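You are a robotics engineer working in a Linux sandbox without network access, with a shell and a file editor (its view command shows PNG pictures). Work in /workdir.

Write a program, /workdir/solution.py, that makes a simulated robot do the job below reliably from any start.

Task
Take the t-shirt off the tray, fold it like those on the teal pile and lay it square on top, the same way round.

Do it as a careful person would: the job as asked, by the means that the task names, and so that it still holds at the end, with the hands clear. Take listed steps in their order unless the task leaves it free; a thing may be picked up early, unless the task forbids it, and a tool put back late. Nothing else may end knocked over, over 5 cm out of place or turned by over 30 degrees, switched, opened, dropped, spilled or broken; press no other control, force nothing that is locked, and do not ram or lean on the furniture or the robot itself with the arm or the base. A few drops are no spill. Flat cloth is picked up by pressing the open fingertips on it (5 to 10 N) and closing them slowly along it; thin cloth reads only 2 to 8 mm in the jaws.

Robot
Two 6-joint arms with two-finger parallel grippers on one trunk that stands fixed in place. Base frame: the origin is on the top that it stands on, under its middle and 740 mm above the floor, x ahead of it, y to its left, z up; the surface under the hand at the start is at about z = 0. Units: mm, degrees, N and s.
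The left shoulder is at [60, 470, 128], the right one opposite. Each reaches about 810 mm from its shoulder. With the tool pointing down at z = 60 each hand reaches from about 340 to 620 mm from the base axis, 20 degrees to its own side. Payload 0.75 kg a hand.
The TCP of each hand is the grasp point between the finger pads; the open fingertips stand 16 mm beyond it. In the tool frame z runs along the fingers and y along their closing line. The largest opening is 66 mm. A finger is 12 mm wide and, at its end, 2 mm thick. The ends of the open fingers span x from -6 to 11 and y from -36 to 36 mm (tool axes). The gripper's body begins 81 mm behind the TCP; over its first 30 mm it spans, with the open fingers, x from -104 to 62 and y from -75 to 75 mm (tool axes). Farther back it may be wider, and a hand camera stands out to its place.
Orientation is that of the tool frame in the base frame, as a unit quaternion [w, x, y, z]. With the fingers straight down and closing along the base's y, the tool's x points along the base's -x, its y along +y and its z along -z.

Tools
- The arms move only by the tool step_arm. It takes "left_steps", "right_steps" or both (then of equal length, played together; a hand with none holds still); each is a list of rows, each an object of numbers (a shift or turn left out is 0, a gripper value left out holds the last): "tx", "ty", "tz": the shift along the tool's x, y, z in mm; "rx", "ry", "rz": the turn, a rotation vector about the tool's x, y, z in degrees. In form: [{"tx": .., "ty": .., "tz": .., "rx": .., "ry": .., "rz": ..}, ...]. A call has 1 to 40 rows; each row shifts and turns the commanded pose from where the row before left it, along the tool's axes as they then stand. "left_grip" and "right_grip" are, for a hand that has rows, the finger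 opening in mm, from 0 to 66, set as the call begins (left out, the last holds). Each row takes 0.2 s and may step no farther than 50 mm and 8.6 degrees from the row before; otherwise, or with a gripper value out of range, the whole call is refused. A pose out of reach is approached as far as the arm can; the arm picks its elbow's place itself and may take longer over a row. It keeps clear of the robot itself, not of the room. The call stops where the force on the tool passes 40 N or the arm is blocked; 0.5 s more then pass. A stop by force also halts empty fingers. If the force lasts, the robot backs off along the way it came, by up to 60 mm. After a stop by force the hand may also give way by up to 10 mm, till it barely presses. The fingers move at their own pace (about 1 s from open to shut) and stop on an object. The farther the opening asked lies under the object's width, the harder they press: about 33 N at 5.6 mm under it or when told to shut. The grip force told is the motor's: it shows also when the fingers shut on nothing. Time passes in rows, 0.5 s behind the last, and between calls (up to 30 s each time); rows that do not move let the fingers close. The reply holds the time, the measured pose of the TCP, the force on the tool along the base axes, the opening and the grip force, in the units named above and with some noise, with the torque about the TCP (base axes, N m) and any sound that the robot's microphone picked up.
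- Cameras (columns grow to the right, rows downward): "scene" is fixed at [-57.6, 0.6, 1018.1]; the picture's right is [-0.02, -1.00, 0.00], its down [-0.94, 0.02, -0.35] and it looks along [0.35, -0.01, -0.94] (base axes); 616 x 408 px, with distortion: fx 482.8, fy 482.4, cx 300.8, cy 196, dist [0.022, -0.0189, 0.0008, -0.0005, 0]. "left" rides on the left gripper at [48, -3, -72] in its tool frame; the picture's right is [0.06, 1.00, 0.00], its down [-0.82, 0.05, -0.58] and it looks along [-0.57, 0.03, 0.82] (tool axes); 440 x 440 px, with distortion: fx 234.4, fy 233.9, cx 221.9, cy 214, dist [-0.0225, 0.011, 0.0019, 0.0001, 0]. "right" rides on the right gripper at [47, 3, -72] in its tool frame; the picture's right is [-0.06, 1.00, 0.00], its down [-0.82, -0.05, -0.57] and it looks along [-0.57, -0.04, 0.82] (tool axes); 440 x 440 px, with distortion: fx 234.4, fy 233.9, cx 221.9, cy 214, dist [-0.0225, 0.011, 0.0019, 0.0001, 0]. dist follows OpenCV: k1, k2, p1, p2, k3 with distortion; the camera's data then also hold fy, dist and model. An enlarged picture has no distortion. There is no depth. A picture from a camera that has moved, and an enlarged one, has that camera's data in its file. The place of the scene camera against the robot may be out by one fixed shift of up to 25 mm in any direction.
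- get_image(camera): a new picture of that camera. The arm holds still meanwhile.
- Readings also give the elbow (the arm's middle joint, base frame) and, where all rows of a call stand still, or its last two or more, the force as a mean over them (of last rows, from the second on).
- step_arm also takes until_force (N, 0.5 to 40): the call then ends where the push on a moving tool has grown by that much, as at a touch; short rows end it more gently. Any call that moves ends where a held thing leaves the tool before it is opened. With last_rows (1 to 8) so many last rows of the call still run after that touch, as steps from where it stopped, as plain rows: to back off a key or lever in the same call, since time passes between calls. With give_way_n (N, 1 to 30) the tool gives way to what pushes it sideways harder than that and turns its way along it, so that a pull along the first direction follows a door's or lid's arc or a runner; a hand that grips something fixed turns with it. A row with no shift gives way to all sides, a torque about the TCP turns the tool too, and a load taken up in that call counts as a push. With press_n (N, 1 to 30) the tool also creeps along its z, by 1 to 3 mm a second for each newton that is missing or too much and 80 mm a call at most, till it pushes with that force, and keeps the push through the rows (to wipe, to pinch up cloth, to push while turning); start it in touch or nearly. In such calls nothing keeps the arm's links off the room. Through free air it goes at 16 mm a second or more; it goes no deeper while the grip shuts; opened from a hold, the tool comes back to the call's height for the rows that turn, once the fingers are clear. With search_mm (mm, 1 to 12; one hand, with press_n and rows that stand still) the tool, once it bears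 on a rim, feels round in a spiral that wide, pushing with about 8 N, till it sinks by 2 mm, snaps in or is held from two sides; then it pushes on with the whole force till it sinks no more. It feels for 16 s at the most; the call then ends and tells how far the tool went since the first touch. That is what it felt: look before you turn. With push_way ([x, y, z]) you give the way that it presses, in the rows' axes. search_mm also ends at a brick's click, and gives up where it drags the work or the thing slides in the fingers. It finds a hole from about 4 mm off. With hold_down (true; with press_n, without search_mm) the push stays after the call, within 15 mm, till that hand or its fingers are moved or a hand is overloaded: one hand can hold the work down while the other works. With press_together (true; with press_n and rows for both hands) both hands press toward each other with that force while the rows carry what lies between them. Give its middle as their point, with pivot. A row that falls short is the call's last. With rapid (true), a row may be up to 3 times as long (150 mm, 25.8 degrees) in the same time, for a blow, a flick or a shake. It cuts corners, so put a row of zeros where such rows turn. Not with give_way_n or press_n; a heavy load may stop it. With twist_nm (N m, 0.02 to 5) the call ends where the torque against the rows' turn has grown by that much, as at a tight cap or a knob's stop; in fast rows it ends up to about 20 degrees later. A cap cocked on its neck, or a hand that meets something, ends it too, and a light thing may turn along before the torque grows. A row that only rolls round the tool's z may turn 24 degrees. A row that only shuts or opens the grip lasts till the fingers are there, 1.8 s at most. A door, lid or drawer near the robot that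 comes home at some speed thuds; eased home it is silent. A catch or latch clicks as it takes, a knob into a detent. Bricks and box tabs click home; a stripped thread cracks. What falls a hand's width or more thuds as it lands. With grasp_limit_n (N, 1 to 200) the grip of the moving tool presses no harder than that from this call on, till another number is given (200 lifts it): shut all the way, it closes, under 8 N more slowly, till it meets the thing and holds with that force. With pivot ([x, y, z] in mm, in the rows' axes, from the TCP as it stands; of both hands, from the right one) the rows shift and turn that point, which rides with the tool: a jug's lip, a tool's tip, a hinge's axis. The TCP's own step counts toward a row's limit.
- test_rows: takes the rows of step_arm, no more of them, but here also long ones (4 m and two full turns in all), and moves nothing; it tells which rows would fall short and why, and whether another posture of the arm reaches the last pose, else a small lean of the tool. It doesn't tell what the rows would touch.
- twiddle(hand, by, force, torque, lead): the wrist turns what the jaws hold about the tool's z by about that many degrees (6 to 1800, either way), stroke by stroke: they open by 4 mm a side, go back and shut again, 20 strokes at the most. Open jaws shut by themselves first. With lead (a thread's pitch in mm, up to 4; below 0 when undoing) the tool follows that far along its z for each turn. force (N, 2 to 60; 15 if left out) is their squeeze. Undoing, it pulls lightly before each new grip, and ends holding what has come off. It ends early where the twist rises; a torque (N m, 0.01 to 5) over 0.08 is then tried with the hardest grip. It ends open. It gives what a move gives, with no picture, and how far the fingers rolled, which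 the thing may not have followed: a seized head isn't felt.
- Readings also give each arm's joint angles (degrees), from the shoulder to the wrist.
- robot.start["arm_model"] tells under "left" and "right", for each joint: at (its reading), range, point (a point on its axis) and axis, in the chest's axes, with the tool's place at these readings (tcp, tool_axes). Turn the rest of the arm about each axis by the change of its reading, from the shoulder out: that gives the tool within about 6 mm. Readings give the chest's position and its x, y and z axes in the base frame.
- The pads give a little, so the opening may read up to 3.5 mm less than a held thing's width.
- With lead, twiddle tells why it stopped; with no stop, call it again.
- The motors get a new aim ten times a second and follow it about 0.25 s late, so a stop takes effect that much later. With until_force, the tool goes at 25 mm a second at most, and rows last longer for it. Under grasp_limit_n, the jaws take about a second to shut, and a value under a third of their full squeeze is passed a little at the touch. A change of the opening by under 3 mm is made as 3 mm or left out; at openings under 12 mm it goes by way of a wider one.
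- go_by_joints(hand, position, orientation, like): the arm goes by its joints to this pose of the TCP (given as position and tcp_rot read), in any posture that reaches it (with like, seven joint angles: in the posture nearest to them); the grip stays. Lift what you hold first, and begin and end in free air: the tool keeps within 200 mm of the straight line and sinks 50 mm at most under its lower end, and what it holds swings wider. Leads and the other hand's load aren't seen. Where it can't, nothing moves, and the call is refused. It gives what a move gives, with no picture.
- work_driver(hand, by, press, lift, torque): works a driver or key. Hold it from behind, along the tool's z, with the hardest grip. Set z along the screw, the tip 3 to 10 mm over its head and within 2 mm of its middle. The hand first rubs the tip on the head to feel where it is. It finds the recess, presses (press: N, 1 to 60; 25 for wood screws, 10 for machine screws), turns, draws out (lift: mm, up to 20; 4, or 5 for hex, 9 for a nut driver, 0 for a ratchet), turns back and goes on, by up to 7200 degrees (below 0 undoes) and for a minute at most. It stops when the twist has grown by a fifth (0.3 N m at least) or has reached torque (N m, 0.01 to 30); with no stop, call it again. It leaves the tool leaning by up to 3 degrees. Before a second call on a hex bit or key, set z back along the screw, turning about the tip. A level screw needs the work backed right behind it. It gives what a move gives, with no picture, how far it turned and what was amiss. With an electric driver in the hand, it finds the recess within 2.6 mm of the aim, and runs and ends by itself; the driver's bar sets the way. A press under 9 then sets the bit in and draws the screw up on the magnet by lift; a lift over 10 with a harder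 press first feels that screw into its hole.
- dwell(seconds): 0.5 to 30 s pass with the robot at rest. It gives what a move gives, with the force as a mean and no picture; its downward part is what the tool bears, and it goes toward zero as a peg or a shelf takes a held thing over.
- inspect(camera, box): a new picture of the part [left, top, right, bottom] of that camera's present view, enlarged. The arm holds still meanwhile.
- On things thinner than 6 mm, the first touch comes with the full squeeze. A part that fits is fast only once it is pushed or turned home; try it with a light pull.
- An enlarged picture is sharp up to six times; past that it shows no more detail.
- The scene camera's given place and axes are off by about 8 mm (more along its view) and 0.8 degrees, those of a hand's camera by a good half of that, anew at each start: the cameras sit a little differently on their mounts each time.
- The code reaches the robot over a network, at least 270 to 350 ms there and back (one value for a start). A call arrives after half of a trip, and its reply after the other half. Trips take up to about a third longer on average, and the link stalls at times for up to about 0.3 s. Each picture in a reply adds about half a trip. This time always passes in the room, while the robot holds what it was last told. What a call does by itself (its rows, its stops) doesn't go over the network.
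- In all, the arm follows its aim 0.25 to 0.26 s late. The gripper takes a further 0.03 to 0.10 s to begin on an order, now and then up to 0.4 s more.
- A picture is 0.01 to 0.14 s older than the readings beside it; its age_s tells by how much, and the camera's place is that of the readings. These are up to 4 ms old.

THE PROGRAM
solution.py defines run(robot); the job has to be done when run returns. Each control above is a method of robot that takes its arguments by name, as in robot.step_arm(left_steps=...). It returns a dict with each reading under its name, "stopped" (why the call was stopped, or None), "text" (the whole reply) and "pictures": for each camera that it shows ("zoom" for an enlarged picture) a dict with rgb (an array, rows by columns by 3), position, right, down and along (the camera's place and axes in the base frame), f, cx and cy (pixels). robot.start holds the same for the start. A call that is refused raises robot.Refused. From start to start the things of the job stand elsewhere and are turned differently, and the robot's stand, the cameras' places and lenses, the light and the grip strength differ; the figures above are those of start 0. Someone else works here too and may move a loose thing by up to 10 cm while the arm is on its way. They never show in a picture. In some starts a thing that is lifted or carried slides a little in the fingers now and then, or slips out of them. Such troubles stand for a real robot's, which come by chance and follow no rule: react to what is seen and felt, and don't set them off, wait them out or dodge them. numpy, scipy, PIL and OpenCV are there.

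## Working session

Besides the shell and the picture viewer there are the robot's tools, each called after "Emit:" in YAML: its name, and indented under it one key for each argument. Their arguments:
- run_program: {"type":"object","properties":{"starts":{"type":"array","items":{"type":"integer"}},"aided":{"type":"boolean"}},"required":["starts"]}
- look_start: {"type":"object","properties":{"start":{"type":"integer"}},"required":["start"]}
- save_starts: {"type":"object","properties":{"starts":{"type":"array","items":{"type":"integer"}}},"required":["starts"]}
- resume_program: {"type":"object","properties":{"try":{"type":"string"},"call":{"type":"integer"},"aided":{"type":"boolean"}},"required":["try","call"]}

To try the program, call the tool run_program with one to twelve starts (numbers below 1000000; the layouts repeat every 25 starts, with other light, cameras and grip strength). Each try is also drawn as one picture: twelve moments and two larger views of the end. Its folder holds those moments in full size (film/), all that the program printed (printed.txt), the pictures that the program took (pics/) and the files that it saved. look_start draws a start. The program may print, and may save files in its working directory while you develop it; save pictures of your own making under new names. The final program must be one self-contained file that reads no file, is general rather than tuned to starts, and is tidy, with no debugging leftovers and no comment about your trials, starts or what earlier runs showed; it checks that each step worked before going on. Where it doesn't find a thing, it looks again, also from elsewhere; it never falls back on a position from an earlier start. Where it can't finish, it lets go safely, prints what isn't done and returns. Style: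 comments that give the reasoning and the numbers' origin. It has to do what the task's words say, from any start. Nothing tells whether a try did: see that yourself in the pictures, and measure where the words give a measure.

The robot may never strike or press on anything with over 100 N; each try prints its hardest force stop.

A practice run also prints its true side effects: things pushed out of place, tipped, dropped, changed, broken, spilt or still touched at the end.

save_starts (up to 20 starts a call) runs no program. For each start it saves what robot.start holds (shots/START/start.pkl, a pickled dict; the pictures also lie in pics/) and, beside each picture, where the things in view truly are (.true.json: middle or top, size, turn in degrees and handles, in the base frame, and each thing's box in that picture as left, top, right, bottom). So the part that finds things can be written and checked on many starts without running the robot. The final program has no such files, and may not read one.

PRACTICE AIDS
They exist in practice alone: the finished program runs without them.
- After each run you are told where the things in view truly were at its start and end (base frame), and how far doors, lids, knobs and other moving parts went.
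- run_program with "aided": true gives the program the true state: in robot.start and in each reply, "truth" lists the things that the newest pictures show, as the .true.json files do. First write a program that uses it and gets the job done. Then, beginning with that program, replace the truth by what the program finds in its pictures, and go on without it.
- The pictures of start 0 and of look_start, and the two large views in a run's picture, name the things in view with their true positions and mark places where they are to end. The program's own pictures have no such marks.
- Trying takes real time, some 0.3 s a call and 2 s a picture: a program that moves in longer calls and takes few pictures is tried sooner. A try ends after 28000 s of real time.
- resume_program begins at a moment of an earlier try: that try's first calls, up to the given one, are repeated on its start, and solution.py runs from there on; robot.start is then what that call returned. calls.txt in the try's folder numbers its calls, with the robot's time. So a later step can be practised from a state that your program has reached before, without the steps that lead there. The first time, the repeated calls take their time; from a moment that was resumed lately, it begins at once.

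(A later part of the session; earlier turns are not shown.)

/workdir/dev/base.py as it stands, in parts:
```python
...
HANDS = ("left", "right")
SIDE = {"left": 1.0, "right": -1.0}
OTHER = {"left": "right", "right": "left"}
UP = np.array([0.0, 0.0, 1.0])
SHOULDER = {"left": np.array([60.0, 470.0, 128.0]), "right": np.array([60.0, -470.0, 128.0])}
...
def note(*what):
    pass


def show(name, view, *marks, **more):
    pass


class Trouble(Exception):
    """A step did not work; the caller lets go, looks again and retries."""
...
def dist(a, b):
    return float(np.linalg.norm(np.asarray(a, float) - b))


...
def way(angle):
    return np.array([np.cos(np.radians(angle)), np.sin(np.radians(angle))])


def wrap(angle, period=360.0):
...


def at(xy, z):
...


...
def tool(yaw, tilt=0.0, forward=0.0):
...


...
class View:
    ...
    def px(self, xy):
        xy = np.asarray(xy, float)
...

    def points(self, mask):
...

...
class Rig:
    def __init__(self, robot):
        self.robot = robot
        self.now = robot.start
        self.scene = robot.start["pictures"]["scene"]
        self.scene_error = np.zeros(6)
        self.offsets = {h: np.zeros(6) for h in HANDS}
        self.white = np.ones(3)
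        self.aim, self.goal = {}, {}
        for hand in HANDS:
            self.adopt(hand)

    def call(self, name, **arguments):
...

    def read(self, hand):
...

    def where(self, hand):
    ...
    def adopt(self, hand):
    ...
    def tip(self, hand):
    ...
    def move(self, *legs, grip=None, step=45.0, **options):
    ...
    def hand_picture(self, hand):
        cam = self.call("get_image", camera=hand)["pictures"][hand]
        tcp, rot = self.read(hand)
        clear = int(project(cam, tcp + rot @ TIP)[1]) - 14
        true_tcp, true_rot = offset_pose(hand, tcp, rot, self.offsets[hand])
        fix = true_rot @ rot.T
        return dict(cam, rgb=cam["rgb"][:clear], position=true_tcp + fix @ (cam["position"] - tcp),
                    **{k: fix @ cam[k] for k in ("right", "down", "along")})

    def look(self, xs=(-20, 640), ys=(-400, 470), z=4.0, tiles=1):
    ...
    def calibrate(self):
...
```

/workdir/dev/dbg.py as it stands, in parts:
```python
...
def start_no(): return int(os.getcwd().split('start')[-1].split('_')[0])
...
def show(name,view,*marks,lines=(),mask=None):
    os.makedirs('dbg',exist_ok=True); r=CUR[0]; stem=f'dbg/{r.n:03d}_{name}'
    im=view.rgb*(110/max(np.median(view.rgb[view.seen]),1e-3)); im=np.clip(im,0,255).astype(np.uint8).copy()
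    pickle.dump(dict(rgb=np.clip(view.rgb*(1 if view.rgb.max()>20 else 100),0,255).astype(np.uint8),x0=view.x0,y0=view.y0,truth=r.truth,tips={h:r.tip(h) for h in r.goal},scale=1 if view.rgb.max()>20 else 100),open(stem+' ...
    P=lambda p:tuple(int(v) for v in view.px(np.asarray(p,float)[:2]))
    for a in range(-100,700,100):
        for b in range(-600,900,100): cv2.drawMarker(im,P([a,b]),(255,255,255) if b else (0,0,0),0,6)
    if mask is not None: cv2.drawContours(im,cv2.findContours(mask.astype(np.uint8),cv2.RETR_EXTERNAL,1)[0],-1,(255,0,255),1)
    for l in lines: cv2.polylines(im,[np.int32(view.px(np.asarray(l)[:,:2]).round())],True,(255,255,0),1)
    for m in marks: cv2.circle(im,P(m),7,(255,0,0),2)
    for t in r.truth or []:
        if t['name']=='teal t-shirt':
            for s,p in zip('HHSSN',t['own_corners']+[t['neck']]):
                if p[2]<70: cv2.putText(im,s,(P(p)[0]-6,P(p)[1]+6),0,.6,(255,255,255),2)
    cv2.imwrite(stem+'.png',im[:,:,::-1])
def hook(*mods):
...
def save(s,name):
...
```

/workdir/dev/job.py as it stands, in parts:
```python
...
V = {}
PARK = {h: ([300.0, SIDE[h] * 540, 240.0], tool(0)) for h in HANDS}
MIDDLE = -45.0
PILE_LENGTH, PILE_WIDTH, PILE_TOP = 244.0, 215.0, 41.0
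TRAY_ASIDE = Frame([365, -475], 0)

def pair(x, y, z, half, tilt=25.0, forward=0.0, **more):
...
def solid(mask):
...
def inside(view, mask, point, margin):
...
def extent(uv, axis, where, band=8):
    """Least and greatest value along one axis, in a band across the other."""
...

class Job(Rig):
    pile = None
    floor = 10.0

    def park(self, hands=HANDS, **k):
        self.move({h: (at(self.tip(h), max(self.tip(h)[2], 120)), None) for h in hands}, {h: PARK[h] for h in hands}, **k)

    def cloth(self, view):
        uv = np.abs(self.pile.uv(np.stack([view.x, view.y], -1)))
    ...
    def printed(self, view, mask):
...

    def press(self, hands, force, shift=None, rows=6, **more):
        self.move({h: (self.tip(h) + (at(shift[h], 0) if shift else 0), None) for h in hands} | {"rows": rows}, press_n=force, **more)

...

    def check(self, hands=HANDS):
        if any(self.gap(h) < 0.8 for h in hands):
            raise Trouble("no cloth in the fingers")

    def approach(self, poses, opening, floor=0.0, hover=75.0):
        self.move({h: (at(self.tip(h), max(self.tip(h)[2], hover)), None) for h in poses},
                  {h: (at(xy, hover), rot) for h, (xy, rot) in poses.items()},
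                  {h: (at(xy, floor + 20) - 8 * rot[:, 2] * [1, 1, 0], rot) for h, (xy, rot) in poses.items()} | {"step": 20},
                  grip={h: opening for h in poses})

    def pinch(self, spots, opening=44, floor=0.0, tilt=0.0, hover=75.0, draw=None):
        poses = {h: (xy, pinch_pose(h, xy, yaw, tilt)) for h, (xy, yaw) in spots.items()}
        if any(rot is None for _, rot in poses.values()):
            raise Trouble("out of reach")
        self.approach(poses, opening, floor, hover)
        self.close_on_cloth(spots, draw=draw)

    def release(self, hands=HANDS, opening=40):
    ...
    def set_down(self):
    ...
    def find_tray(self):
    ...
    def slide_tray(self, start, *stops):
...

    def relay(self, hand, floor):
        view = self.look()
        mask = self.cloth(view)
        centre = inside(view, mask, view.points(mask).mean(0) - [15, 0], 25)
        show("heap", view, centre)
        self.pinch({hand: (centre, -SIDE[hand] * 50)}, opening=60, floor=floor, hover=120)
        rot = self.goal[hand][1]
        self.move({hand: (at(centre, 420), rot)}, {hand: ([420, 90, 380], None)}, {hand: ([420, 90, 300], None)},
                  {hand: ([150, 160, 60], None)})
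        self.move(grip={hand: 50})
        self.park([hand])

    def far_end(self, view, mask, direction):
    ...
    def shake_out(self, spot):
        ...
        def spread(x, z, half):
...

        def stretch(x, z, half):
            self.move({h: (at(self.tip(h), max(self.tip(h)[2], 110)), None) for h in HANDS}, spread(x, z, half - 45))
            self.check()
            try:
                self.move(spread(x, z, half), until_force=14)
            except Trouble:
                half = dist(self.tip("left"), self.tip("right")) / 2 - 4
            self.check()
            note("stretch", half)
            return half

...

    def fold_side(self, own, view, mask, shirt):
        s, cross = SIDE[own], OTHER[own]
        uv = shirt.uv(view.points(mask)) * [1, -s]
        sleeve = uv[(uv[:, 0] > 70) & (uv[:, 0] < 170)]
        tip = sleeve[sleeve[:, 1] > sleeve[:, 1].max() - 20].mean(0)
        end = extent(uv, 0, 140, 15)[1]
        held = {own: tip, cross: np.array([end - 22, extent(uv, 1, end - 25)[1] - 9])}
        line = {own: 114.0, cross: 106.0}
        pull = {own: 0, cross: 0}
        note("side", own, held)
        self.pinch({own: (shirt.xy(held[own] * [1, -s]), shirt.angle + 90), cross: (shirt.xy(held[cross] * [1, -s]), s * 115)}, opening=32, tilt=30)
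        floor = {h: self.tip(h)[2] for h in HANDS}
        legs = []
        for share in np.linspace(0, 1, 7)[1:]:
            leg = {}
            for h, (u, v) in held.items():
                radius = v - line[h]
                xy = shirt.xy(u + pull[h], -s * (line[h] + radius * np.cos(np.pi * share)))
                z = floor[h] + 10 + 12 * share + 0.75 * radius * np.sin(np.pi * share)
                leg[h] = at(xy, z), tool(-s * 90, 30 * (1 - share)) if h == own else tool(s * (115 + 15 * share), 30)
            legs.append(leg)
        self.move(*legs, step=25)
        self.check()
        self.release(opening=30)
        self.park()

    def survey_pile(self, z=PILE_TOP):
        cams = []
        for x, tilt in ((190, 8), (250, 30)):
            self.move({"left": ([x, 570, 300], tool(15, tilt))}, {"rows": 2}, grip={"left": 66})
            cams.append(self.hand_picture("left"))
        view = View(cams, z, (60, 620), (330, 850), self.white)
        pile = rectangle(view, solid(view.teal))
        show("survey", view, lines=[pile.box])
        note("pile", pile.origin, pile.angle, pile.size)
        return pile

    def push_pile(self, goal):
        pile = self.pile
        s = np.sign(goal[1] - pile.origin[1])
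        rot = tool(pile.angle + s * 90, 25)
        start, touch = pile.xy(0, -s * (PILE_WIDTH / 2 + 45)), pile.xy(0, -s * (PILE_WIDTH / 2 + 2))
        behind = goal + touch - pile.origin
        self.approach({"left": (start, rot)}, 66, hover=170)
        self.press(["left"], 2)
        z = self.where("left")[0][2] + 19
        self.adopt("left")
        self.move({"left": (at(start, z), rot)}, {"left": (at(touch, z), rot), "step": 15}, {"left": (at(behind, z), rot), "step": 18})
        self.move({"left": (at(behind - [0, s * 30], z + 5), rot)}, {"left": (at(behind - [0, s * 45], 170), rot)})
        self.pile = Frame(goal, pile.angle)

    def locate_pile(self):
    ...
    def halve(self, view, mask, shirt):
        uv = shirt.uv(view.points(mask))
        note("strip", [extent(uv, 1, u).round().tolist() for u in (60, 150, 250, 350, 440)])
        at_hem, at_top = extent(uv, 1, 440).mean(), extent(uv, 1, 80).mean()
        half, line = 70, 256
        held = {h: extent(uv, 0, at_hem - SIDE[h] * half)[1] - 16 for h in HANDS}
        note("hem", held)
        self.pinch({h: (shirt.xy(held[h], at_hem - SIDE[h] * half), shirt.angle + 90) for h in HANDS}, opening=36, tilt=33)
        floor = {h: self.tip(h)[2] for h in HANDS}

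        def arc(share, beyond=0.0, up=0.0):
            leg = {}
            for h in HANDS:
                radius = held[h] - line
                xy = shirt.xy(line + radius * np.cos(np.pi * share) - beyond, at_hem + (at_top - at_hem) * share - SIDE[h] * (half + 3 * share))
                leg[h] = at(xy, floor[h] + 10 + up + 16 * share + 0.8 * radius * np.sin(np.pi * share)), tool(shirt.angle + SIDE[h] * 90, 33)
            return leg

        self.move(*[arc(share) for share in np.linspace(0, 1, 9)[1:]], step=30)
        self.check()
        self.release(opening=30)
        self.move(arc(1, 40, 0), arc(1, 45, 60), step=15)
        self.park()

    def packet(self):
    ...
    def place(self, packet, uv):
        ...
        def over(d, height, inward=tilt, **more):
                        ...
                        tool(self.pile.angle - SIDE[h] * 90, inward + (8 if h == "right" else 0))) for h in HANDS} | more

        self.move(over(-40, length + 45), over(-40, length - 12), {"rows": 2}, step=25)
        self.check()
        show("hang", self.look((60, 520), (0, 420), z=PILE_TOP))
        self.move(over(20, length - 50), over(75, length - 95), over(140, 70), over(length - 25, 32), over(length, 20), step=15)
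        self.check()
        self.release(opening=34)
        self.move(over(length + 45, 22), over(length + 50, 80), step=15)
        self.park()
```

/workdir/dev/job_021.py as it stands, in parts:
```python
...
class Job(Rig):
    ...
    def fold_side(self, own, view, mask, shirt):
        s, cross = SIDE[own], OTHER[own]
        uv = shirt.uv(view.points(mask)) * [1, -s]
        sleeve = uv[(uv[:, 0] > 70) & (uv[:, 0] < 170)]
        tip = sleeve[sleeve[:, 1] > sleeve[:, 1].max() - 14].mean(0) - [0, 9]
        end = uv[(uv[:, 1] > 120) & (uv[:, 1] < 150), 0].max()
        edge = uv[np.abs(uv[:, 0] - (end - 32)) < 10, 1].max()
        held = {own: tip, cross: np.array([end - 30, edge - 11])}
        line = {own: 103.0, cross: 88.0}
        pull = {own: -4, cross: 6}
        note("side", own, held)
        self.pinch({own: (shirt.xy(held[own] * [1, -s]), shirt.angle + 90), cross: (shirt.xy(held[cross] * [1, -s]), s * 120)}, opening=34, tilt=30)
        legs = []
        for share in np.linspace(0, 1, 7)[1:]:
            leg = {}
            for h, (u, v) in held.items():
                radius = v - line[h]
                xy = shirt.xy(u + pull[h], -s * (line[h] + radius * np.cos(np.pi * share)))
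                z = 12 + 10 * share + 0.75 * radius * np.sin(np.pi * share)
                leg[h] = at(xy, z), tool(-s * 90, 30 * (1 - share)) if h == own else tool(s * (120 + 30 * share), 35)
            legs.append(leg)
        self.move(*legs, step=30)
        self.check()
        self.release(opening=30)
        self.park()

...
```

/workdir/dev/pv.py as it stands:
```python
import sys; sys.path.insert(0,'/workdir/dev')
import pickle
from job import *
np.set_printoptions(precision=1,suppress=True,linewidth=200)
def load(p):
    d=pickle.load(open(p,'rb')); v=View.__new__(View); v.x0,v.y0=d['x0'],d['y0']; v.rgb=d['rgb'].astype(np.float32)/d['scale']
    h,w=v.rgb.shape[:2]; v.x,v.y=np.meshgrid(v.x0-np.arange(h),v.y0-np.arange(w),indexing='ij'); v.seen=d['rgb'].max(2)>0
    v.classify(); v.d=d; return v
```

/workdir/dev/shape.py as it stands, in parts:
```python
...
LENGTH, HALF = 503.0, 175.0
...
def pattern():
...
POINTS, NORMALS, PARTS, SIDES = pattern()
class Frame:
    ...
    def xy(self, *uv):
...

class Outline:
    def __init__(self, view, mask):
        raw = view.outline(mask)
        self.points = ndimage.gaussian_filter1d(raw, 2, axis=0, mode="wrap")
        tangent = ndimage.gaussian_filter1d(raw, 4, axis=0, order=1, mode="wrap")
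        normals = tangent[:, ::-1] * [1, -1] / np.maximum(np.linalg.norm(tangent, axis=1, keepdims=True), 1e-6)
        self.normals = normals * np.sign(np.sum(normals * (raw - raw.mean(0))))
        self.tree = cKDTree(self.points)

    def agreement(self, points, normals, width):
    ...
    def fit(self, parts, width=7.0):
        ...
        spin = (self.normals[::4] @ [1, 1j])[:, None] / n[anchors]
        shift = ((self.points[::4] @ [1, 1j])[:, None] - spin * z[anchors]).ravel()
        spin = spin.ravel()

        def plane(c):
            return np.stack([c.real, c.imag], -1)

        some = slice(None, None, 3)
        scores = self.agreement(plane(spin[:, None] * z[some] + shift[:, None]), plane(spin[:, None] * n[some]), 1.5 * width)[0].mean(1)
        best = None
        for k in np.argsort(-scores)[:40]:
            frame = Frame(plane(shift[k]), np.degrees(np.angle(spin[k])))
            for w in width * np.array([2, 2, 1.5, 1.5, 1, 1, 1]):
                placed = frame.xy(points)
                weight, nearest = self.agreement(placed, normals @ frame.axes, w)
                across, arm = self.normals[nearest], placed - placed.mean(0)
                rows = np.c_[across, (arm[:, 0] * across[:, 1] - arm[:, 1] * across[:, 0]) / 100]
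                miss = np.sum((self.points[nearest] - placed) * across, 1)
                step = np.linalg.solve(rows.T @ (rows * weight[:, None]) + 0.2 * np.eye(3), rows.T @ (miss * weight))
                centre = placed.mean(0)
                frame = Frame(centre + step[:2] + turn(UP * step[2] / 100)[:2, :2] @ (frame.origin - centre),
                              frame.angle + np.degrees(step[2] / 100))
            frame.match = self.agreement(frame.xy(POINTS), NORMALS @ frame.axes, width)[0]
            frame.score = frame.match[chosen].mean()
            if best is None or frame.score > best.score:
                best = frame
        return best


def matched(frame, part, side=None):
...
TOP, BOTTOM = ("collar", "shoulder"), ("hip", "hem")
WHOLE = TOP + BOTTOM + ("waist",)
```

View /workdir/v.png

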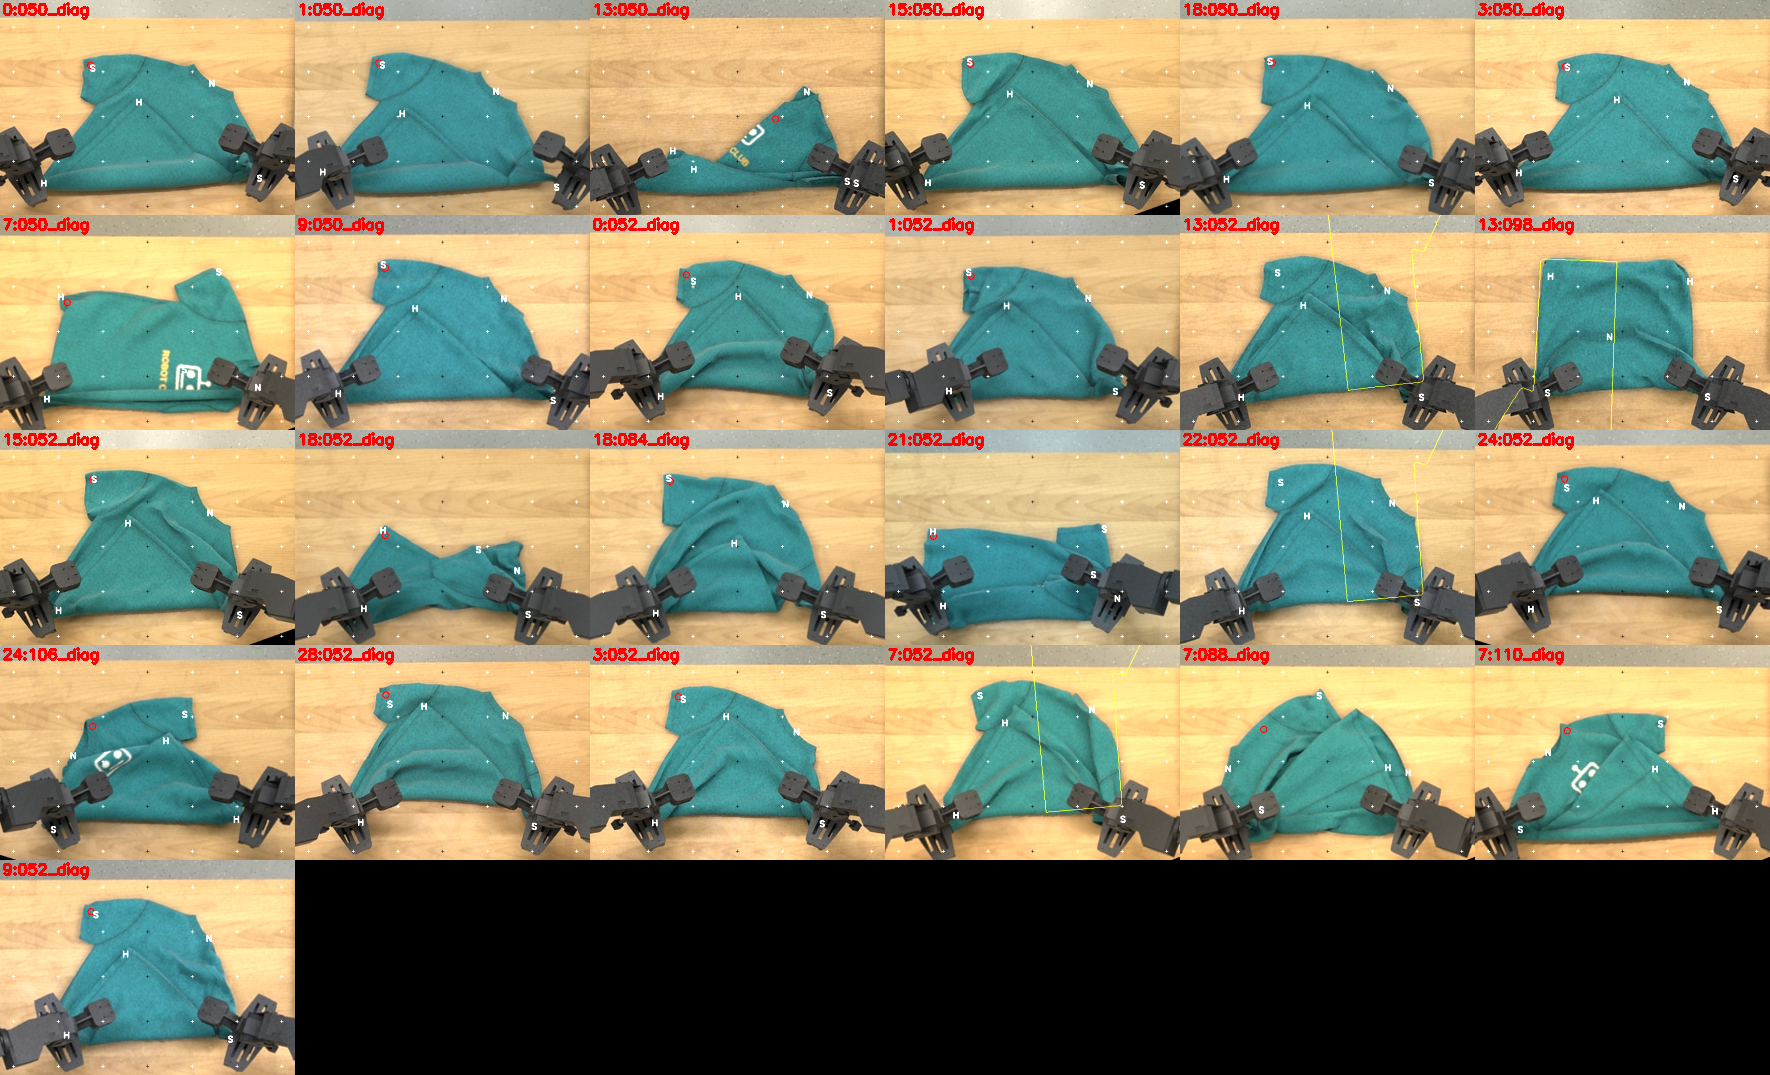

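```bash
cd /workdir; python3 - <<'E'
import re
s=open('dev/shape.py').read()
s=s.replace('''        scores = self.agreement(plane(spin[:, None] * z[some] + shift[:, None]), plane(spin[:, None] * n[some]), 1.5 * width)[0].mean(1)
''','''        scores = self.agreement(plane(spin[:, None] * z[some] + shift[:, None]), plane(spin[:, None] * n[some]), 1.5 * width)[0].mean(1)
        scores -= 3 * stray(plane(((self.points[::12] @ [1, 1j]) - shift[:, None]) / spin[:, None]), 25)
''')
s=s.replace('''            frame.score = frame.match[chosen].mean()
''','''            frame.stray = stray(frame.uv(self.points), 15)
            frame.score = frame.match[chosen].mean() - 3 * frame.stray
''')
s=s.replace('''class Outline:''','''def stray(uv, margin):
    """Share of an outline that lies beside or beyond the hem end of the pattern."""
    u, v = uv[..., 0], np.abs(uv[..., 1])
    return np.mean((u > LENGTH + margin) | (u > LENGTH - 150) & (v > HALF + margin), -1)


class Outline:''')
s=s.replace('''WHOLE = TOP + BOTTOM + ("waist",)''','''WHOLE = TOP + BOTTOM + ("waist", "sleeve")''')
open('dev/shape.py','w').write(s)
E
cat > dev/t2.py <<'E'
from pv import *
import glob,time
rows=[]
for f in sorted(glob.glob('/workdir/runs/02[12]*/dbg/*state.pkl')):
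    v=load(f); mask=solid(v.teal&(v.y<440))
    if mask.sum()<60000: continue
    t=[t for t in v.d['truth'] if t['name']=='teal t-shirt'][0]; H=np.array(t['own_corners'])[:2,:2]
    o=Outline(v,mask); hem=o.fit(BOTTOM,8); c=np.array([hem.xy(LENGTH,s*HALF) for s in (1,-1)])
    err=min(np.linalg.norm(c-H,axis=1).max(),np.linalg.norm(c[::-1]-H,axis=1).max())
    w=o.fit(WHOLE,8)
    hips=sorted(matched(hem,'hip',s) for s in (1,-1))
    uv=w.uv(v.points(mask))
    try: ends=[extent(uv,0,a).round().astype(int).tolist() for a in (-130,0,130)]; wd=[int(np.diff(extent(uv,1,a))[0]) for a in (250,350,440)]
    except Trouble: ends=wd=None
    rows.append((err,f"{f.split('runs/')[1].replace('/dbg/',' ').replace('start','')[1:-10]:10s} e{err:4.0f} sc {hem.score:.2f} hem {matched(hem,'hem'):.2f} hips {hips[0]:.2f} {hips[1]:.2f} st {hem.stray:.2f} A{mask.sum()//1000} W {w.score:.2f} "+(f"{w.origin.round()} {ends} {wd}" if mask.sum()>150000 else '')))
for r in sorted(rows): print(r[1])
E
cd dev; time python3 t2.py
```

```text
21_3 059   e   2 sc 0.98 hem 0.97 hips 0.99 0.99 st 0.00 A124 W 0.47 
21_0 059   e   6 sc 0.99 hem 0.99 hips 0.99 0.99 st 0.00 A122 W 0.46 
22_28 092  e  12 sc 0.97 hem 0.98 hips 0.94 0.95 st 0.00 A165 W 0.54 [587.  -5.] [[40, 503], [54, 500], [61, 501]] [353, 348, 349]
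22_0 063   e  13 sc 0.99 hem 0.99 hips 0.97 1.00 st 0.00 A117 W 0.47 
21_1 059   e  14 sc 0.91 hem 0.95 hips 0.86 0.86 st 0.00 A125 W 0.43 
22_28 083  e  14 sc 0.98 hem 0.99 hips 0.94 0.96 st 0.00 A165 W 0.55 [587.  -7.] [[40, 501], [54, 500], [60, 502]] [353, 348, 346]
21_0 070   e  15 sc 0.93 hem 0.95 hips 0.91 0.92 st 0.00 A171 W 0.57 [569.  29.] [[36, 502], [39, 501], [47, 498]] [353, 350, 350]
21_3 070   e  16 sc 0.90 hem 0.93 hips 0.84 0.88 st 0.00 A171 W 0.56 [564. -20.] [[36, 499], [32, 497], [37, 498]] [353, 346, 345]
21_15 070  e  17 sc 0.93 hem 0.95 hips 0.87 0.93 st 0.00 A163 W 0.46 [547. -16.] [[27, 473], [18, 464], [28, 463]] [350, 344, 347]
21_9 059   e  20 sc 0.89 hem 0.94 hips 0.82 0.85 st 0.00 A131 W 0.47 
21_18 059  e  22 sc 0.87 hem 0.91 hips 0.79 0.81 st 0.00 A125 W 0.41 
21_15 059  e  24 sc 0.87 hem 0.91 hips 0.80 0.85 st 0.00 A127 W 0.41 
22_3 063   e  25 sc 0.94 hem 0.92 hips 0.93 0.98 st 0.00 A127 W 0.45 
21_1 070   e  25 sc 0.94 hem 0.96 hips 0.91 0.92 st 0.00 A161 W 0.46 [590. -47.] [[71, 506], [64, 505], [74, 500]] [356, 349, 346]
21_18 070  e  26 sc 0.87 hem 0.90 hips 0.80 0.87 st 0.00 A162 W 0.45 [551. -25.] [[27, 467], [17, 462], [30, 468]] [346, 341, 346]
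21_9 081   e  30 sc 0.81 hem 0.89 hips 0.65 0.74 st 0.00 A172 W 0.56 [555.  42.] [[33, 471], [26, 488], [36, 495]] [353, 343, 338]
22_28 073  e  31 sc 0.86 hem 0.89 hips 0.80 0.84 st 0.00 A174 W 0.65 [572. -35.] [[33, 499], [37, 500], [41, 503]] [353, 346, 345]
21_9 070   e  31 sc 0.78 hem 0.93 hips 0.49 0.68 st 0.00 A165 W 0.50 [545. -41.] [[27, 472], [15, 465], [31, 462]] [345, 334, 338]
21_7 059   e  32 sc 0.69 hem 0.84 hips 0.00 0.98 st 0.00 A98 W 0.27 
22_28 063  e  32 sc 0.86 hem 0.85 hips 0.86 0.92 st 0.00 A120 W 0.47 
22_24 083  e  34 sc 0.73 hem 0.78 hips 0.57 0.77 st 0.00 A162 W 0.50 [282. 216.] [[36, 444], [12, 465], [29, 468]] [350, 343, 321]
22_24 063  e  36 sc 0.92 hem 0.92 hips 0.87 0.97 st 0.00 A127 W 0.43 
22_0 073   e  39 sc 0.71 hem 0.83 hips 0.36 0.73 st 0.00 A168 W 0.50 [554. -15.] [[35, 497], [23, 496], [37, 498]] [351, 342, 336]
22_3 073   e  40 sc 0.66 hem 0.79 hips 0.00 0.97 st 0.00 A162 W 0.42 [544. -34.] [[38, 501], [17, 492], [34, 492]] [339, 329, 318]
21_7 073   e  46 sc 0.62 hem 0.81 hips 0.00 0.97 st 0.02 A99 W 0.23 
21_7 087   e  46 sc 0.62 hem 0.80 hips 0.00 0.99 st 0.02 A99 W 0.23 
22_9 083   e  47 sc 0.66 hem 0.83 hips 0.23 0.63 st 0.00 A139 W 0.30 
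22_15 092  e  47 sc 0.61 hem 0.77 hips 0.14 0.64 st 0.00 A143 W 0.36 
21_7 066   e  47 sc 0.61 hem 0.78 hips 0.00 0.98 st 0.02 A99 W 0.23 
22_15 082  e  49 sc 0.75 hem 0.86 hips 0.48 0.73 st 0.00 A152 W 0.41 [491.  25.] [[31, 420], [13, 443], [32, 455]] [346, 337, 206]
21_7 080   e  50 sc 0.61 hem 0.80 hips 0.00 0.99 st 0.02 A99 W 0.24 
22_18 072  e  53 sc 0.71 hem 0.86 hips 0.03 0.98 st 0.00 A158 W 0.42 [551. -86.] [[28, 474], [10, 473], [38, 472]] [327, 330, 326]
22_21 074  e  54 sc 0.58 hem 0.75 hips 0.00 0.95 st 0.02 A121 W 0.25 
22_21 082  e  54 sc 0.58 hem 0.75 hips 0.00 0.96 st 0.02 A121 W 0.25 
22_21 078  e  54 sc 0.58 hem 0.75 hips 0.00 0.96 st 0.02 A121 W 0.25 
22_1 063   e  55 sc 0.85 hem 0.83 hips 0.88 0.88 st 0.00 A95 W 0.34 
22_15 063  e  56 sc 0.85 hem 0.89 hips 0.78 0.81 st 0.00 A106 W 0.36 
22_15 072  e  58 sc 0.79 hem 0.83 hips 0.73 0.76 st 0.00 A104 W 0.34 
22_24 073  e  60 sc 0.54 hem 0.59 hips 0.00 0.91 st 0.00 A155 W 0.33 [554.   5.] [[34, 468], [12, 463], [28, 494]] [340, 323, 309]
22_1 073   e  63 sc 0.85 hem 0.92 hips 0.74 0.75 st 0.00 A158 W 0.46 [522.  27.] [[33, 434], [11, 458], [33, 476]] [349, 344, 301]
22_9 063   e  66 sc 0.80 hem 0.81 hips 0.64 0.93 st 0.00 A118 W 0.40 
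22_18 105  e  67 sc 0.79 hem 0.93 hips 0.39 0.83 st 0.00 A147 W 0.34 
22_18 095  e  68 sc 0.77 hem 0.84 hips 0.56 0.81 st 0.00 A104 W 0.32 
22_21 064  e  76 sc 0.65 hem 0.79 hips 0.00 0.90 st 0.00 A96 W 0.27 
22_3 091   e  76 sc 0.65 hem 0.74 hips 0.22 0.82 st 0.00 A108 W 0.27 
22_9 073   e  80 sc 0.67 hem 0.79 hips 0.00 0.98 st 0.00 A158 W 0.42 [552. -15.] [[40, 484], [19, 497], [31, 496]] [333, 320, 305]
22_18 062  e  91 sc 0.55 hem 0.66 hips 0.00 0.95 st 0.01 A65 W 0.20 
22_22 066  e 145 sc 0.46 hem 0.50 hips 0.36 0.45 st 0.00 A93 W 0.19 
22_22 073  e 150 sc 0.47 hem 0.50 hips 0.39 0.47 st 0.00 A94 W 0.20 
22_22 082  e 150 sc 0.47 hem 0.53 hips 0.41 0.48 st 0.01 A94 W 0.20 
22_7 066   e 164 sc 0.59 hem 0.85 hips 0.11 0.95 st 0.04 A99 W 0.26 
22_13 066  e 168 sc 0.49 hem 0.39 hips 0.49 0.76 st 0.00 A101 W 0.26 
22_13 076  e 190 sc 0.49 hem 0.35 hips 0.64 0.75 st 0.00 A101 W 0.28 
22_7 098   e 204 sc 0.37 hem 0.50 hips 0.00 0.56 st 0.01 A107 W 0.20 
22_3 082   e 350 sc 0.64 hem 0.78 hips 0.00 0.88 st 0.00 A108 W 0.27 
22_13 056  e 357 sc 0.35 hem 0.51 hips 0.10 0.53 st 0.03 A106 W 0.30 
22_13 086  e 362 sc 0.41 hem 0.61 hips 0.13 0.66 st 0.04 A105 W 0.28 
22_22 056  e 374 sc 0.45 hem 0.49 hips 0.27 0.53 st 0.00 A108 W 0.28 
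22_7 076   e 407 sc 0.44 hem 0.55 hips 0.04 0.64 st 0.01 A111 W 0.28 
22_7 056   e 430 sc 0.37 hem 0.56 hips 0.00 0.22 st 0.00 A97 W 0.26 
22_9 093   e 461 sc 0.43 hem 0.56 hips 0.05 0.58 st 0.01 A132 W 0.24 
real	0m24.595s
user	0m26.651s
sys	0m0.237s
```

```bash
cd /workdir; python3 - <<'E'
s=open('dev/job.py').read()
def sub(a,b,new):
    global s
    i=s.index(a); j=s.index(b,i); s=s[:i]+new+s[j:]
s=s.replace('MIDDLE = -45.0','MIDDLE = -55.0').replace('Frame([365, -475], 0)','Frame([365, -490], 0)')
s=s.replace('''class Job(Rig):''','''def notch(view, mask, beyond):
    """The deepest bay of an outline past x = beyond."""
    contour = np.int32(view.px(view.outline(mask)))[:, None]
    hull = cv2.convexHull(contour).astype(np.float32)
    points = contour[view.xy(contour[:, 0])[:, 0] > beyond, 0][::3]
    if not len(points):
        raise Trouble("the shirt did not spread")
    return view.xy(max(points, key=lambda p: cv2.pointPolygonTest(hull, (float(p[0]), float(p[1])), True)))


class Job(Rig):''')
sub('    def press(self','    def check(self','''    def press(self, hands, force, shift=None, rows=6, toward=None, **more):
        if toward is not None:
            more["push_way"] = (self.aim[hands[0]][1].T @ toward).tolist()
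        self.move({h: (self.tip(h) + (at(shift[h], 0) if shift else 0), None) for h in hands} | {"rows": rows}, press_n=force, **more)

    def close_on_cloth(self, hands, force=5):
        self.press(hands, force)
        self.press(hands, force, grip={h: 0 for h in hands})
        for h in hands:
            self.adopt(h)
        self.move(grip={h: 0 for h in hands})
        self.check(hands)

    def tauten(self, hands, force):
        self.check()
        for h in hands:
            self.press([h], force, toward=[0, SIDE[h], 0])
            self.adopt(h)
        self.check()
        half = dist(self.where("left")[0], self.where("right")[0]) / 2
        note("half", half)
        return half

''')
s=s.replace(', hover=75.0, draw=None):',', hover=75.0):').replace('self.close_on_cloth(spots, draw=draw)','self.close_on_cloth(spots)')
s=s.replace('''    def relay(self, hand, floor):''','''    def relay(self, floor):''').replace('''        show("heap", view, centre)
''','''        show("heap", view, centre)
        hand = "left" if centre[1] > 100 else "right"
''')
sub('        def stretch(x, z, half):','    def fold_side(','''        def stretch(x, z):
            self.move({h: (at(self.tip(h), max(self.tip(h)[2], 110)), None) for h in HANDS}, spread(x, z, 205))
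            return self.tauten(HANDS, 3)

        half = stretch(420, 400)
        self.move(spread(430, 360, half), spread(170, 100, half), spread(150, 34, half))
        self.check()
        view = self.look()
        mask = self.cloth(view)
        hem = Outline(view, mask).fit(BOTTOM, 8)
        note("diag", hem.score)
        if hem.score > 0.62:
            show("diag", view, lines=[hem.xy(POINTS[SIDES == 1])])
        else:
            bay = notch(view, mask, 270)
            hand = "left" if bay[1] > 0 else "right"
            spot = self.far_end(view, mask & (view.x > 270), way(SIDE[hand] * 42))
            show("diag", view, spot[0], bay)
            self.release([hand], 50)
            self.pinch({hand: spot})
            half = stretch(250, 450)
            self.move(spread(125, 430, half), spread(125, 375, half), spread(210, 270, half), spread(440, 70, half), spread(505, 32, half))
        self.release()
        self.park()

    def lay_out(self, view, mask, hem):
        depth, inset, opening = V["hem"]
        corners = sorted((hem.xy(LENGTH - depth, s * (HALF - inset)) for s in (1, -1)), key=lambda p: -p[1])
        corners = [inside(view, mask, p, depth - 2) for p in corners]
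        self.pinch({h: (p, hem.angle + 90) for h, p in zip(HANDS, corners)}, opening=opening, tilt=15)
        half = dist(*corners) / 2 - 8
        self.move({h: (at(self.tip(h), 100), None) for h in HANDS}, pair(350, MIDDLE, 300, half), pair(380, MIDDLE, 540, half))
        half = self.tauten(["right"], 2)
        end = 78 + depth
        self.move(pair(530, MIDDLE, 505, half), pair(555, MIDDLE, 420, half), pair(480, MIDDLE, 240, half), pair(330, MIDDLE, 85, half, forward=10),
                  pair(end + 35, MIDDLE, 42, half, forward=V["lean"]), pair(end, MIDDLE, 28, half, forward=V["lean"], step=20))
        self.check()
        self.release(opening=opening + 8)
        self.move(pair(end - 12, MIDDLE, 70, half, forward=V["lean"], step=20))
        self.park()

    def study(self):
        view = self.look(tiles=2)
        mask = self.cloth(view)
        outline = Outline(view, mask)
        return view, mask, outline.fit(TOP + ("sleeve", "waist", "hip"), 8), outline.fit(BOTTOM, 8)

    def lies_ready(self, view, mask, shirt, slack):
        if mask.sum() < 150000 or abs(wrap(shirt.angle - 180)) > 10 or abs(shirt.origin[0] - 555) > 35 or abs(shirt.origin[1] - MIDDLE) > 50:
            return False
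        uv = shirt.uv(view.points(mask))
        ends = np.array([extent(uv, 0, v) for v in (-130, 0, 130)])
        widths = np.array([np.ptp(extent(uv, 1, u)) for u in (250, 350, 430)])
        note("ready?", ends.round().tolist(), widths)
        return ends[::2, 0].max() < 60 and ends[:, 1].min() > 465 - slack and np.ptp(ends[:, 1]) < 20 + slack and widths.min() > 335 - slack

    def flatten(self):
        troubles = lays = rakes = 0
        for turn_ in range(V.get("tries", 12)):
            try:
                view, mask, shirt, hem = self.study()
                face_up = self.printed(view, mask).sum() > 500
                note("flatten", mask.sum(), "shirt", np.round([shirt.score, *shirt.origin, shirt.angle], 2).tolist(), "hem",
                     np.round([hem.score, hem.angle], 2).tolist(), "print", self.printed(view, mask).sum())
                show("state", view, lines=[f.xy(POINTS[SIDES == s]) for f in (shirt if mask.sum() > 150000 else hem,) for s in (1, -1)])
                if not face_up and self.lies_ready(view, mask, shirt, 2 * turn_):
                    sleeves = shirt.uv(view.points(mask))[:, 1]
                    curled = [h for h in HANDS if (-SIDE[h] * sleeves).max() < 240]
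                    if not curled or rakes >= 2:
                        return view, mask, shirt
                    rakes += 1
                    self.smooth_sleeves(shirt, curled)
                elif troubles >= 2:
                    troubles = lays = 0
                    self.relay(0)
                elif hem.score > 0.57:
                    wrong_way = (mask.sum() > 150000 or face_up) and face_up == (abs(wrap(hem.angle)) > 90)
                    if wrong_way or lays >= 2:
                        lays, s = 0, 1 if face_up else -1
                        self.shake_out((inside(view, mask, hem.xy(LENGTH, s * HALF), 12), hem.angle + s * 45))
                    else:
                        self.lay_out(view, mask, hem)
                        lays, rakes = lays + 1, 0
                else:
                    lays = 0
                    ends = [self.far_end(view, mask, way(angle)) for angle in (-15, 40, 90, 140)]
                    self.shake_out(next((e for e in ends if dist(e[0], SHOULDER["left"][:2]) < 700), ends[2]))
                troubles = 0
            except Trouble as trouble:
                note("TROUBLE", trouble)
                troubles += 1
                self.set_down()
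        raise Trouble("the shirt would not lie flat")

    def smooth_sleeves(self, shirt, curled):
        for h in curled:
            self.approach({g: (shirt.xy(138, -SIDE[g] * 130), tool(shirt.angle + SIDE[g] * 90, 0)) for g in HANDS}, 60)
            self.press([OTHER[h]], 8, hold_down=True)
            self.press([h], 1)
            self.press([h], 1, {h: -SIDE[h] * shirt.axes[1] * 112}, rows=10)
            for g in HANDS:
                self.adopt(g)
        self.park()

''')
sub('        floor = {h: self.tip(h)[2] for h in HANDS}\n        legs = []','    def survey_pile(','''        floor = {h: min(self.tip(h)[2], 12) for h in HANDS}

        def arc(share, beyond=0.0, up=0.0):
            leg = {}
            for h, (u, v) in held.items():
                radius = v - line[h]
                xy = shirt.xy(u, -s * (line[h] + radius * np.cos(np.pi * share) - beyond))
                z = floor[h] + 10 + up + 14 * share + 0.75 * radius * np.sin(np.pi * share)
                leg[h] = at(xy, z), tool(-s * 90, 30 * (1 - share)) if h == own else tool(s * (115 + 15 * share), 30)
            return leg

        self.move(*[arc(share) for share in np.linspace(0, 1, 7)[1:]], step=25)
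        self.check()
        self.release(opening=30)
        if V["sweep"]:
            self.move({own: arc(1, 45)[own]}, step=15)
        self.park()

''')
s=s.replace('''        pull = {own: 0, cross: 0}
''','').replace('''np.array([end - 22, extent(uv, 1, end - 25)[1] - 9])''','''np.array([end - 24, extent(uv, 1, end - 25)[1] - 10])''').replace('opening=32, tilt=30)','opening=34, tilt=30)').replace('line = {own: 114.0, cross: 106.0}','line = {own: 119.0, cross: 112.0}')
sub('        self.press(["left"], 2)\n        z =','        self.pile = Frame(goal','''        self.press(["left"], 2, toward=-UP)
        self.press(["left"], 2, {"left": behind - start}, rows=int(dist(start, behind) / 15), toward=-UP)
        self.adopt("left")
        self.move({"left": (at(behind - [0, s * 30], 30), rot)}, {"left": (at(behind - [0, s * 45], 170), rot)})
''')
s=s.replace('half, line = 70, 256','half, line = 70, 266')
s=s.replace('''        floor = {h: self.tip(h)[2] for h in HANDS}

        def arc(share, beyond=0.0, up=0.0):
            leg = {}
            for h in HANDS:''','''        floor = {h: min(self.tip(h)[2], 12) for h in HANDS}

        def arc(share, beyond=0.0, up=0.0):
            leg = {}
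            for h in HANDS:''')
s=s.replace('over(length + 45, 22), over(length + 50, 80)','over(length + 40, 22), over(length + 40, 80)')
open('dev/job.py','w').write(s)
E
cat > solution.py <<'E'
import sys,traceback; sys.path.insert(0,'/workdir/dev')
import base,job,dbg
from job import *
dbg.hook(base,job)
def run(robot):
    try: go(robot)
    except Exception: dbg.note(traceback.format_exc()[-400:])
def go(robot):
    k=[0,1,3,7,9,13,15,18,21,22,24,28].index(dbg.start_no())
    V.update(hem=[(20,20,40),(15,20,36)][k%2],lean=[0,25][k//2%2],sweep=k//4!=1,scoop=[(35,46,8),(25,46,6),(0,44,-10)][k%3],held=24,tries=6)
    j=Job(robot); dbg.note(V); j.calibrate(); j.park(grip={h:50 for h in HANDS})
    j.home=j.pile=j.survey_pile(); j.park(['left'])
    j.relay(25)
    j.tray=j.find_tray()
    j.slide_tray(j.tray,Frame([365,j.tray.origin[1]-40],0),TRAY_ASIDE); j.park(['right']); dbg.save(j,'tray')
    view,mask,shirt=j.flatten(); j.shirt=shirt; dbg.save(j,'flat')
    for h in HANDS:
        j.fold_side(h,view,mask,shirt); view=j.look(); mask=j.cloth(view); dbg.show('side',view)
    dbg.save(j,'sides')
    j.halve(view,mask,shirt); pk=j.packet(); dbg.save(j,'half')
    j.push_pile(np.array([310,pk[0].box[:,1].max()+22+PILE_WIDTH/2])); j.park(['left']); j.locate_pile(); dbg.note([(t['centre'],t['yaw']) for t in j.truth if 'folded' in t['name']]); dbg.save(j,'pile')
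    j.place(*pk)
    dbg.show('placed',j.look((130,500),(10,380),z=60)); dbg.note([t for t in j.truth if t['name']=='teal t-shirt']); dbg.save(j,'placed')
    j.move({'left':([j.pile.origin[0],j.pile.origin[1]+170,135],tool(-90,45))},grip={'left':66}); cv2.imwrite('dbg/999_profile.png',j.call('get_image',camera='left')['pictures']['left']['rgb'][::-1,::-1,::-1][170:]); j.park(['left'])
    j.push_pile(j.home.origin); j.survey_pile(60); j.park(['left']); dbg.save(j,'back')
    j.slide_tray(TRAY_ASIDE,Frame([365,j.tray.origin[1]-40],0),j.tray); j.park(['right']); j.find_tray()
E
cat > dev/t3.py <<'E'
from pv import *
import glob
for f in sorted(glob.glob('/workdir/runs/02[12]*/dbg/*diag.pkl')):
    v=load(f); mask=solid(v.teal&(v.y<440))
    print(f[15:-9].replace('start','').replace('/dbg',''),round(Outline(v,mask).fit(BOTTOM,8).score,2),notch(v,mask,270),end=' | ')
E
cd dev; python3 t3.py; python3 -m pyflakes job.py 2>/dev/null | grep -v 'may be undefined' | head
```

```text
21_0/050 0.29 [318. 118.] | 21_1/050 0.3 [328. 143.] | 21_13/050 0.31 [273. -58.] | 21_15/050 0.34 [322. 133.] | 21_18/050 0.39 [318. 126.] | 21_3/050 0.3 [324. 117.] | 21_7/050 0.47 [366. -68.] | 21_9/050 0.41 [351. 128.] | 22_0/052 0.46 [ 272. -106.] | 22_1/052 0.48 [334. 138.] | 22_13/052 0.38 [358. 120.] | 22_13/098 0.66 [ 271. -156.] | 22_15/052 0.44 [354. 124.] | 22_18/052 0.43 [273.   6.] | 22_18/084 0.54 [339. 141.] | 22_21/052 0.38 [272. -80.] | 22_22/052 0.45 [374. 110.] | 22_24/052 0.36 [275. 105.] | 22_24/106 0.45 [295.  53.] | 22_28/052 0.49 [384. 123.] | 22_3/052 0.64 [271. 116.] | 22_7/052 0.32 [365. 107.] | 22_7/088 0.42 [396. -28.] | 22_7/110 0.37 [313. -80.] | 22_9/052 0.55 [366. 121.] | 
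```

```bash
cd /workdir; python3 - <<'E'
s=open('dev/job.py').read()
i=s.index('def notch('); j=s.index('class Job(Rig)'); s=s[:i]+s[j:]
s=s.replace('''            bay = notch(view, mask, 270)
            hand = "left" if bay[1] > 0 else "right"
''','''            points = view.points(mask)
            bay = points[points[:, 0] > points[:, 0].max() - 30].mean(0)
            hand = "left" if bay[1] > 0 else "right"
''').replace('mask & (view.x > 270), way(SIDE[hand] * 42)','mask & (view.x > bay[0] - 120), way(SIDE[hand] * 42)').replace('hem.score > 0.62','hem.score > 0.66')
open('dev/job.py','w').write(s)
E
cat > dev/t3.py <<'E'
from pv import *
import glob
for f in sorted(glob.glob('/workdir/runs/02[12]*/dbg/*diag.pkl')):
    v=load(f); mask=solid(v.teal&(v.y<440)); p=v.points(mask)
    print(f[15:-9].replace('start','').replace('/dbg',''),p[p[:,0]>p[:,0].max()-30].mean(0).round(),end=' | ')
E
cd dev; python3 t3.py
```

```text
21_0/050 [421.  42.] | 21_1/050 [424.  84.] | 21_13/050 [ 347. -152.] | 21_15/050 [424.  60.] | 21_18/050 [420.  53.] | 21_3/050 [422.  40.] | 21_7/050 [ 420. -136.] | 21_9/050 [443.  67.] | 22_0/052 [440.  30.] | 22_1/052 [427.  54.] | 22_13/052 [450.  52.] | 22_13/098 [446.  29.] | 22_15/052 [453.  49.] | 22_18/052 [326. 120.] | 22_18/084 [443.  66.] | 22_21/052 [331.  31.] | 22_22/052 [467.  29.] | 22_24/052 [460.  49.] | 22_24/106 [426. -27.] | 22_28/052 [457.  30.] | 22_3/052 [450.  71.] | 22_7/052 [462.  30.] | 22_7/088 [439.  39.] | 22_7/110 [389.   5.] | 22_9/052 [456.  46.] | 
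```

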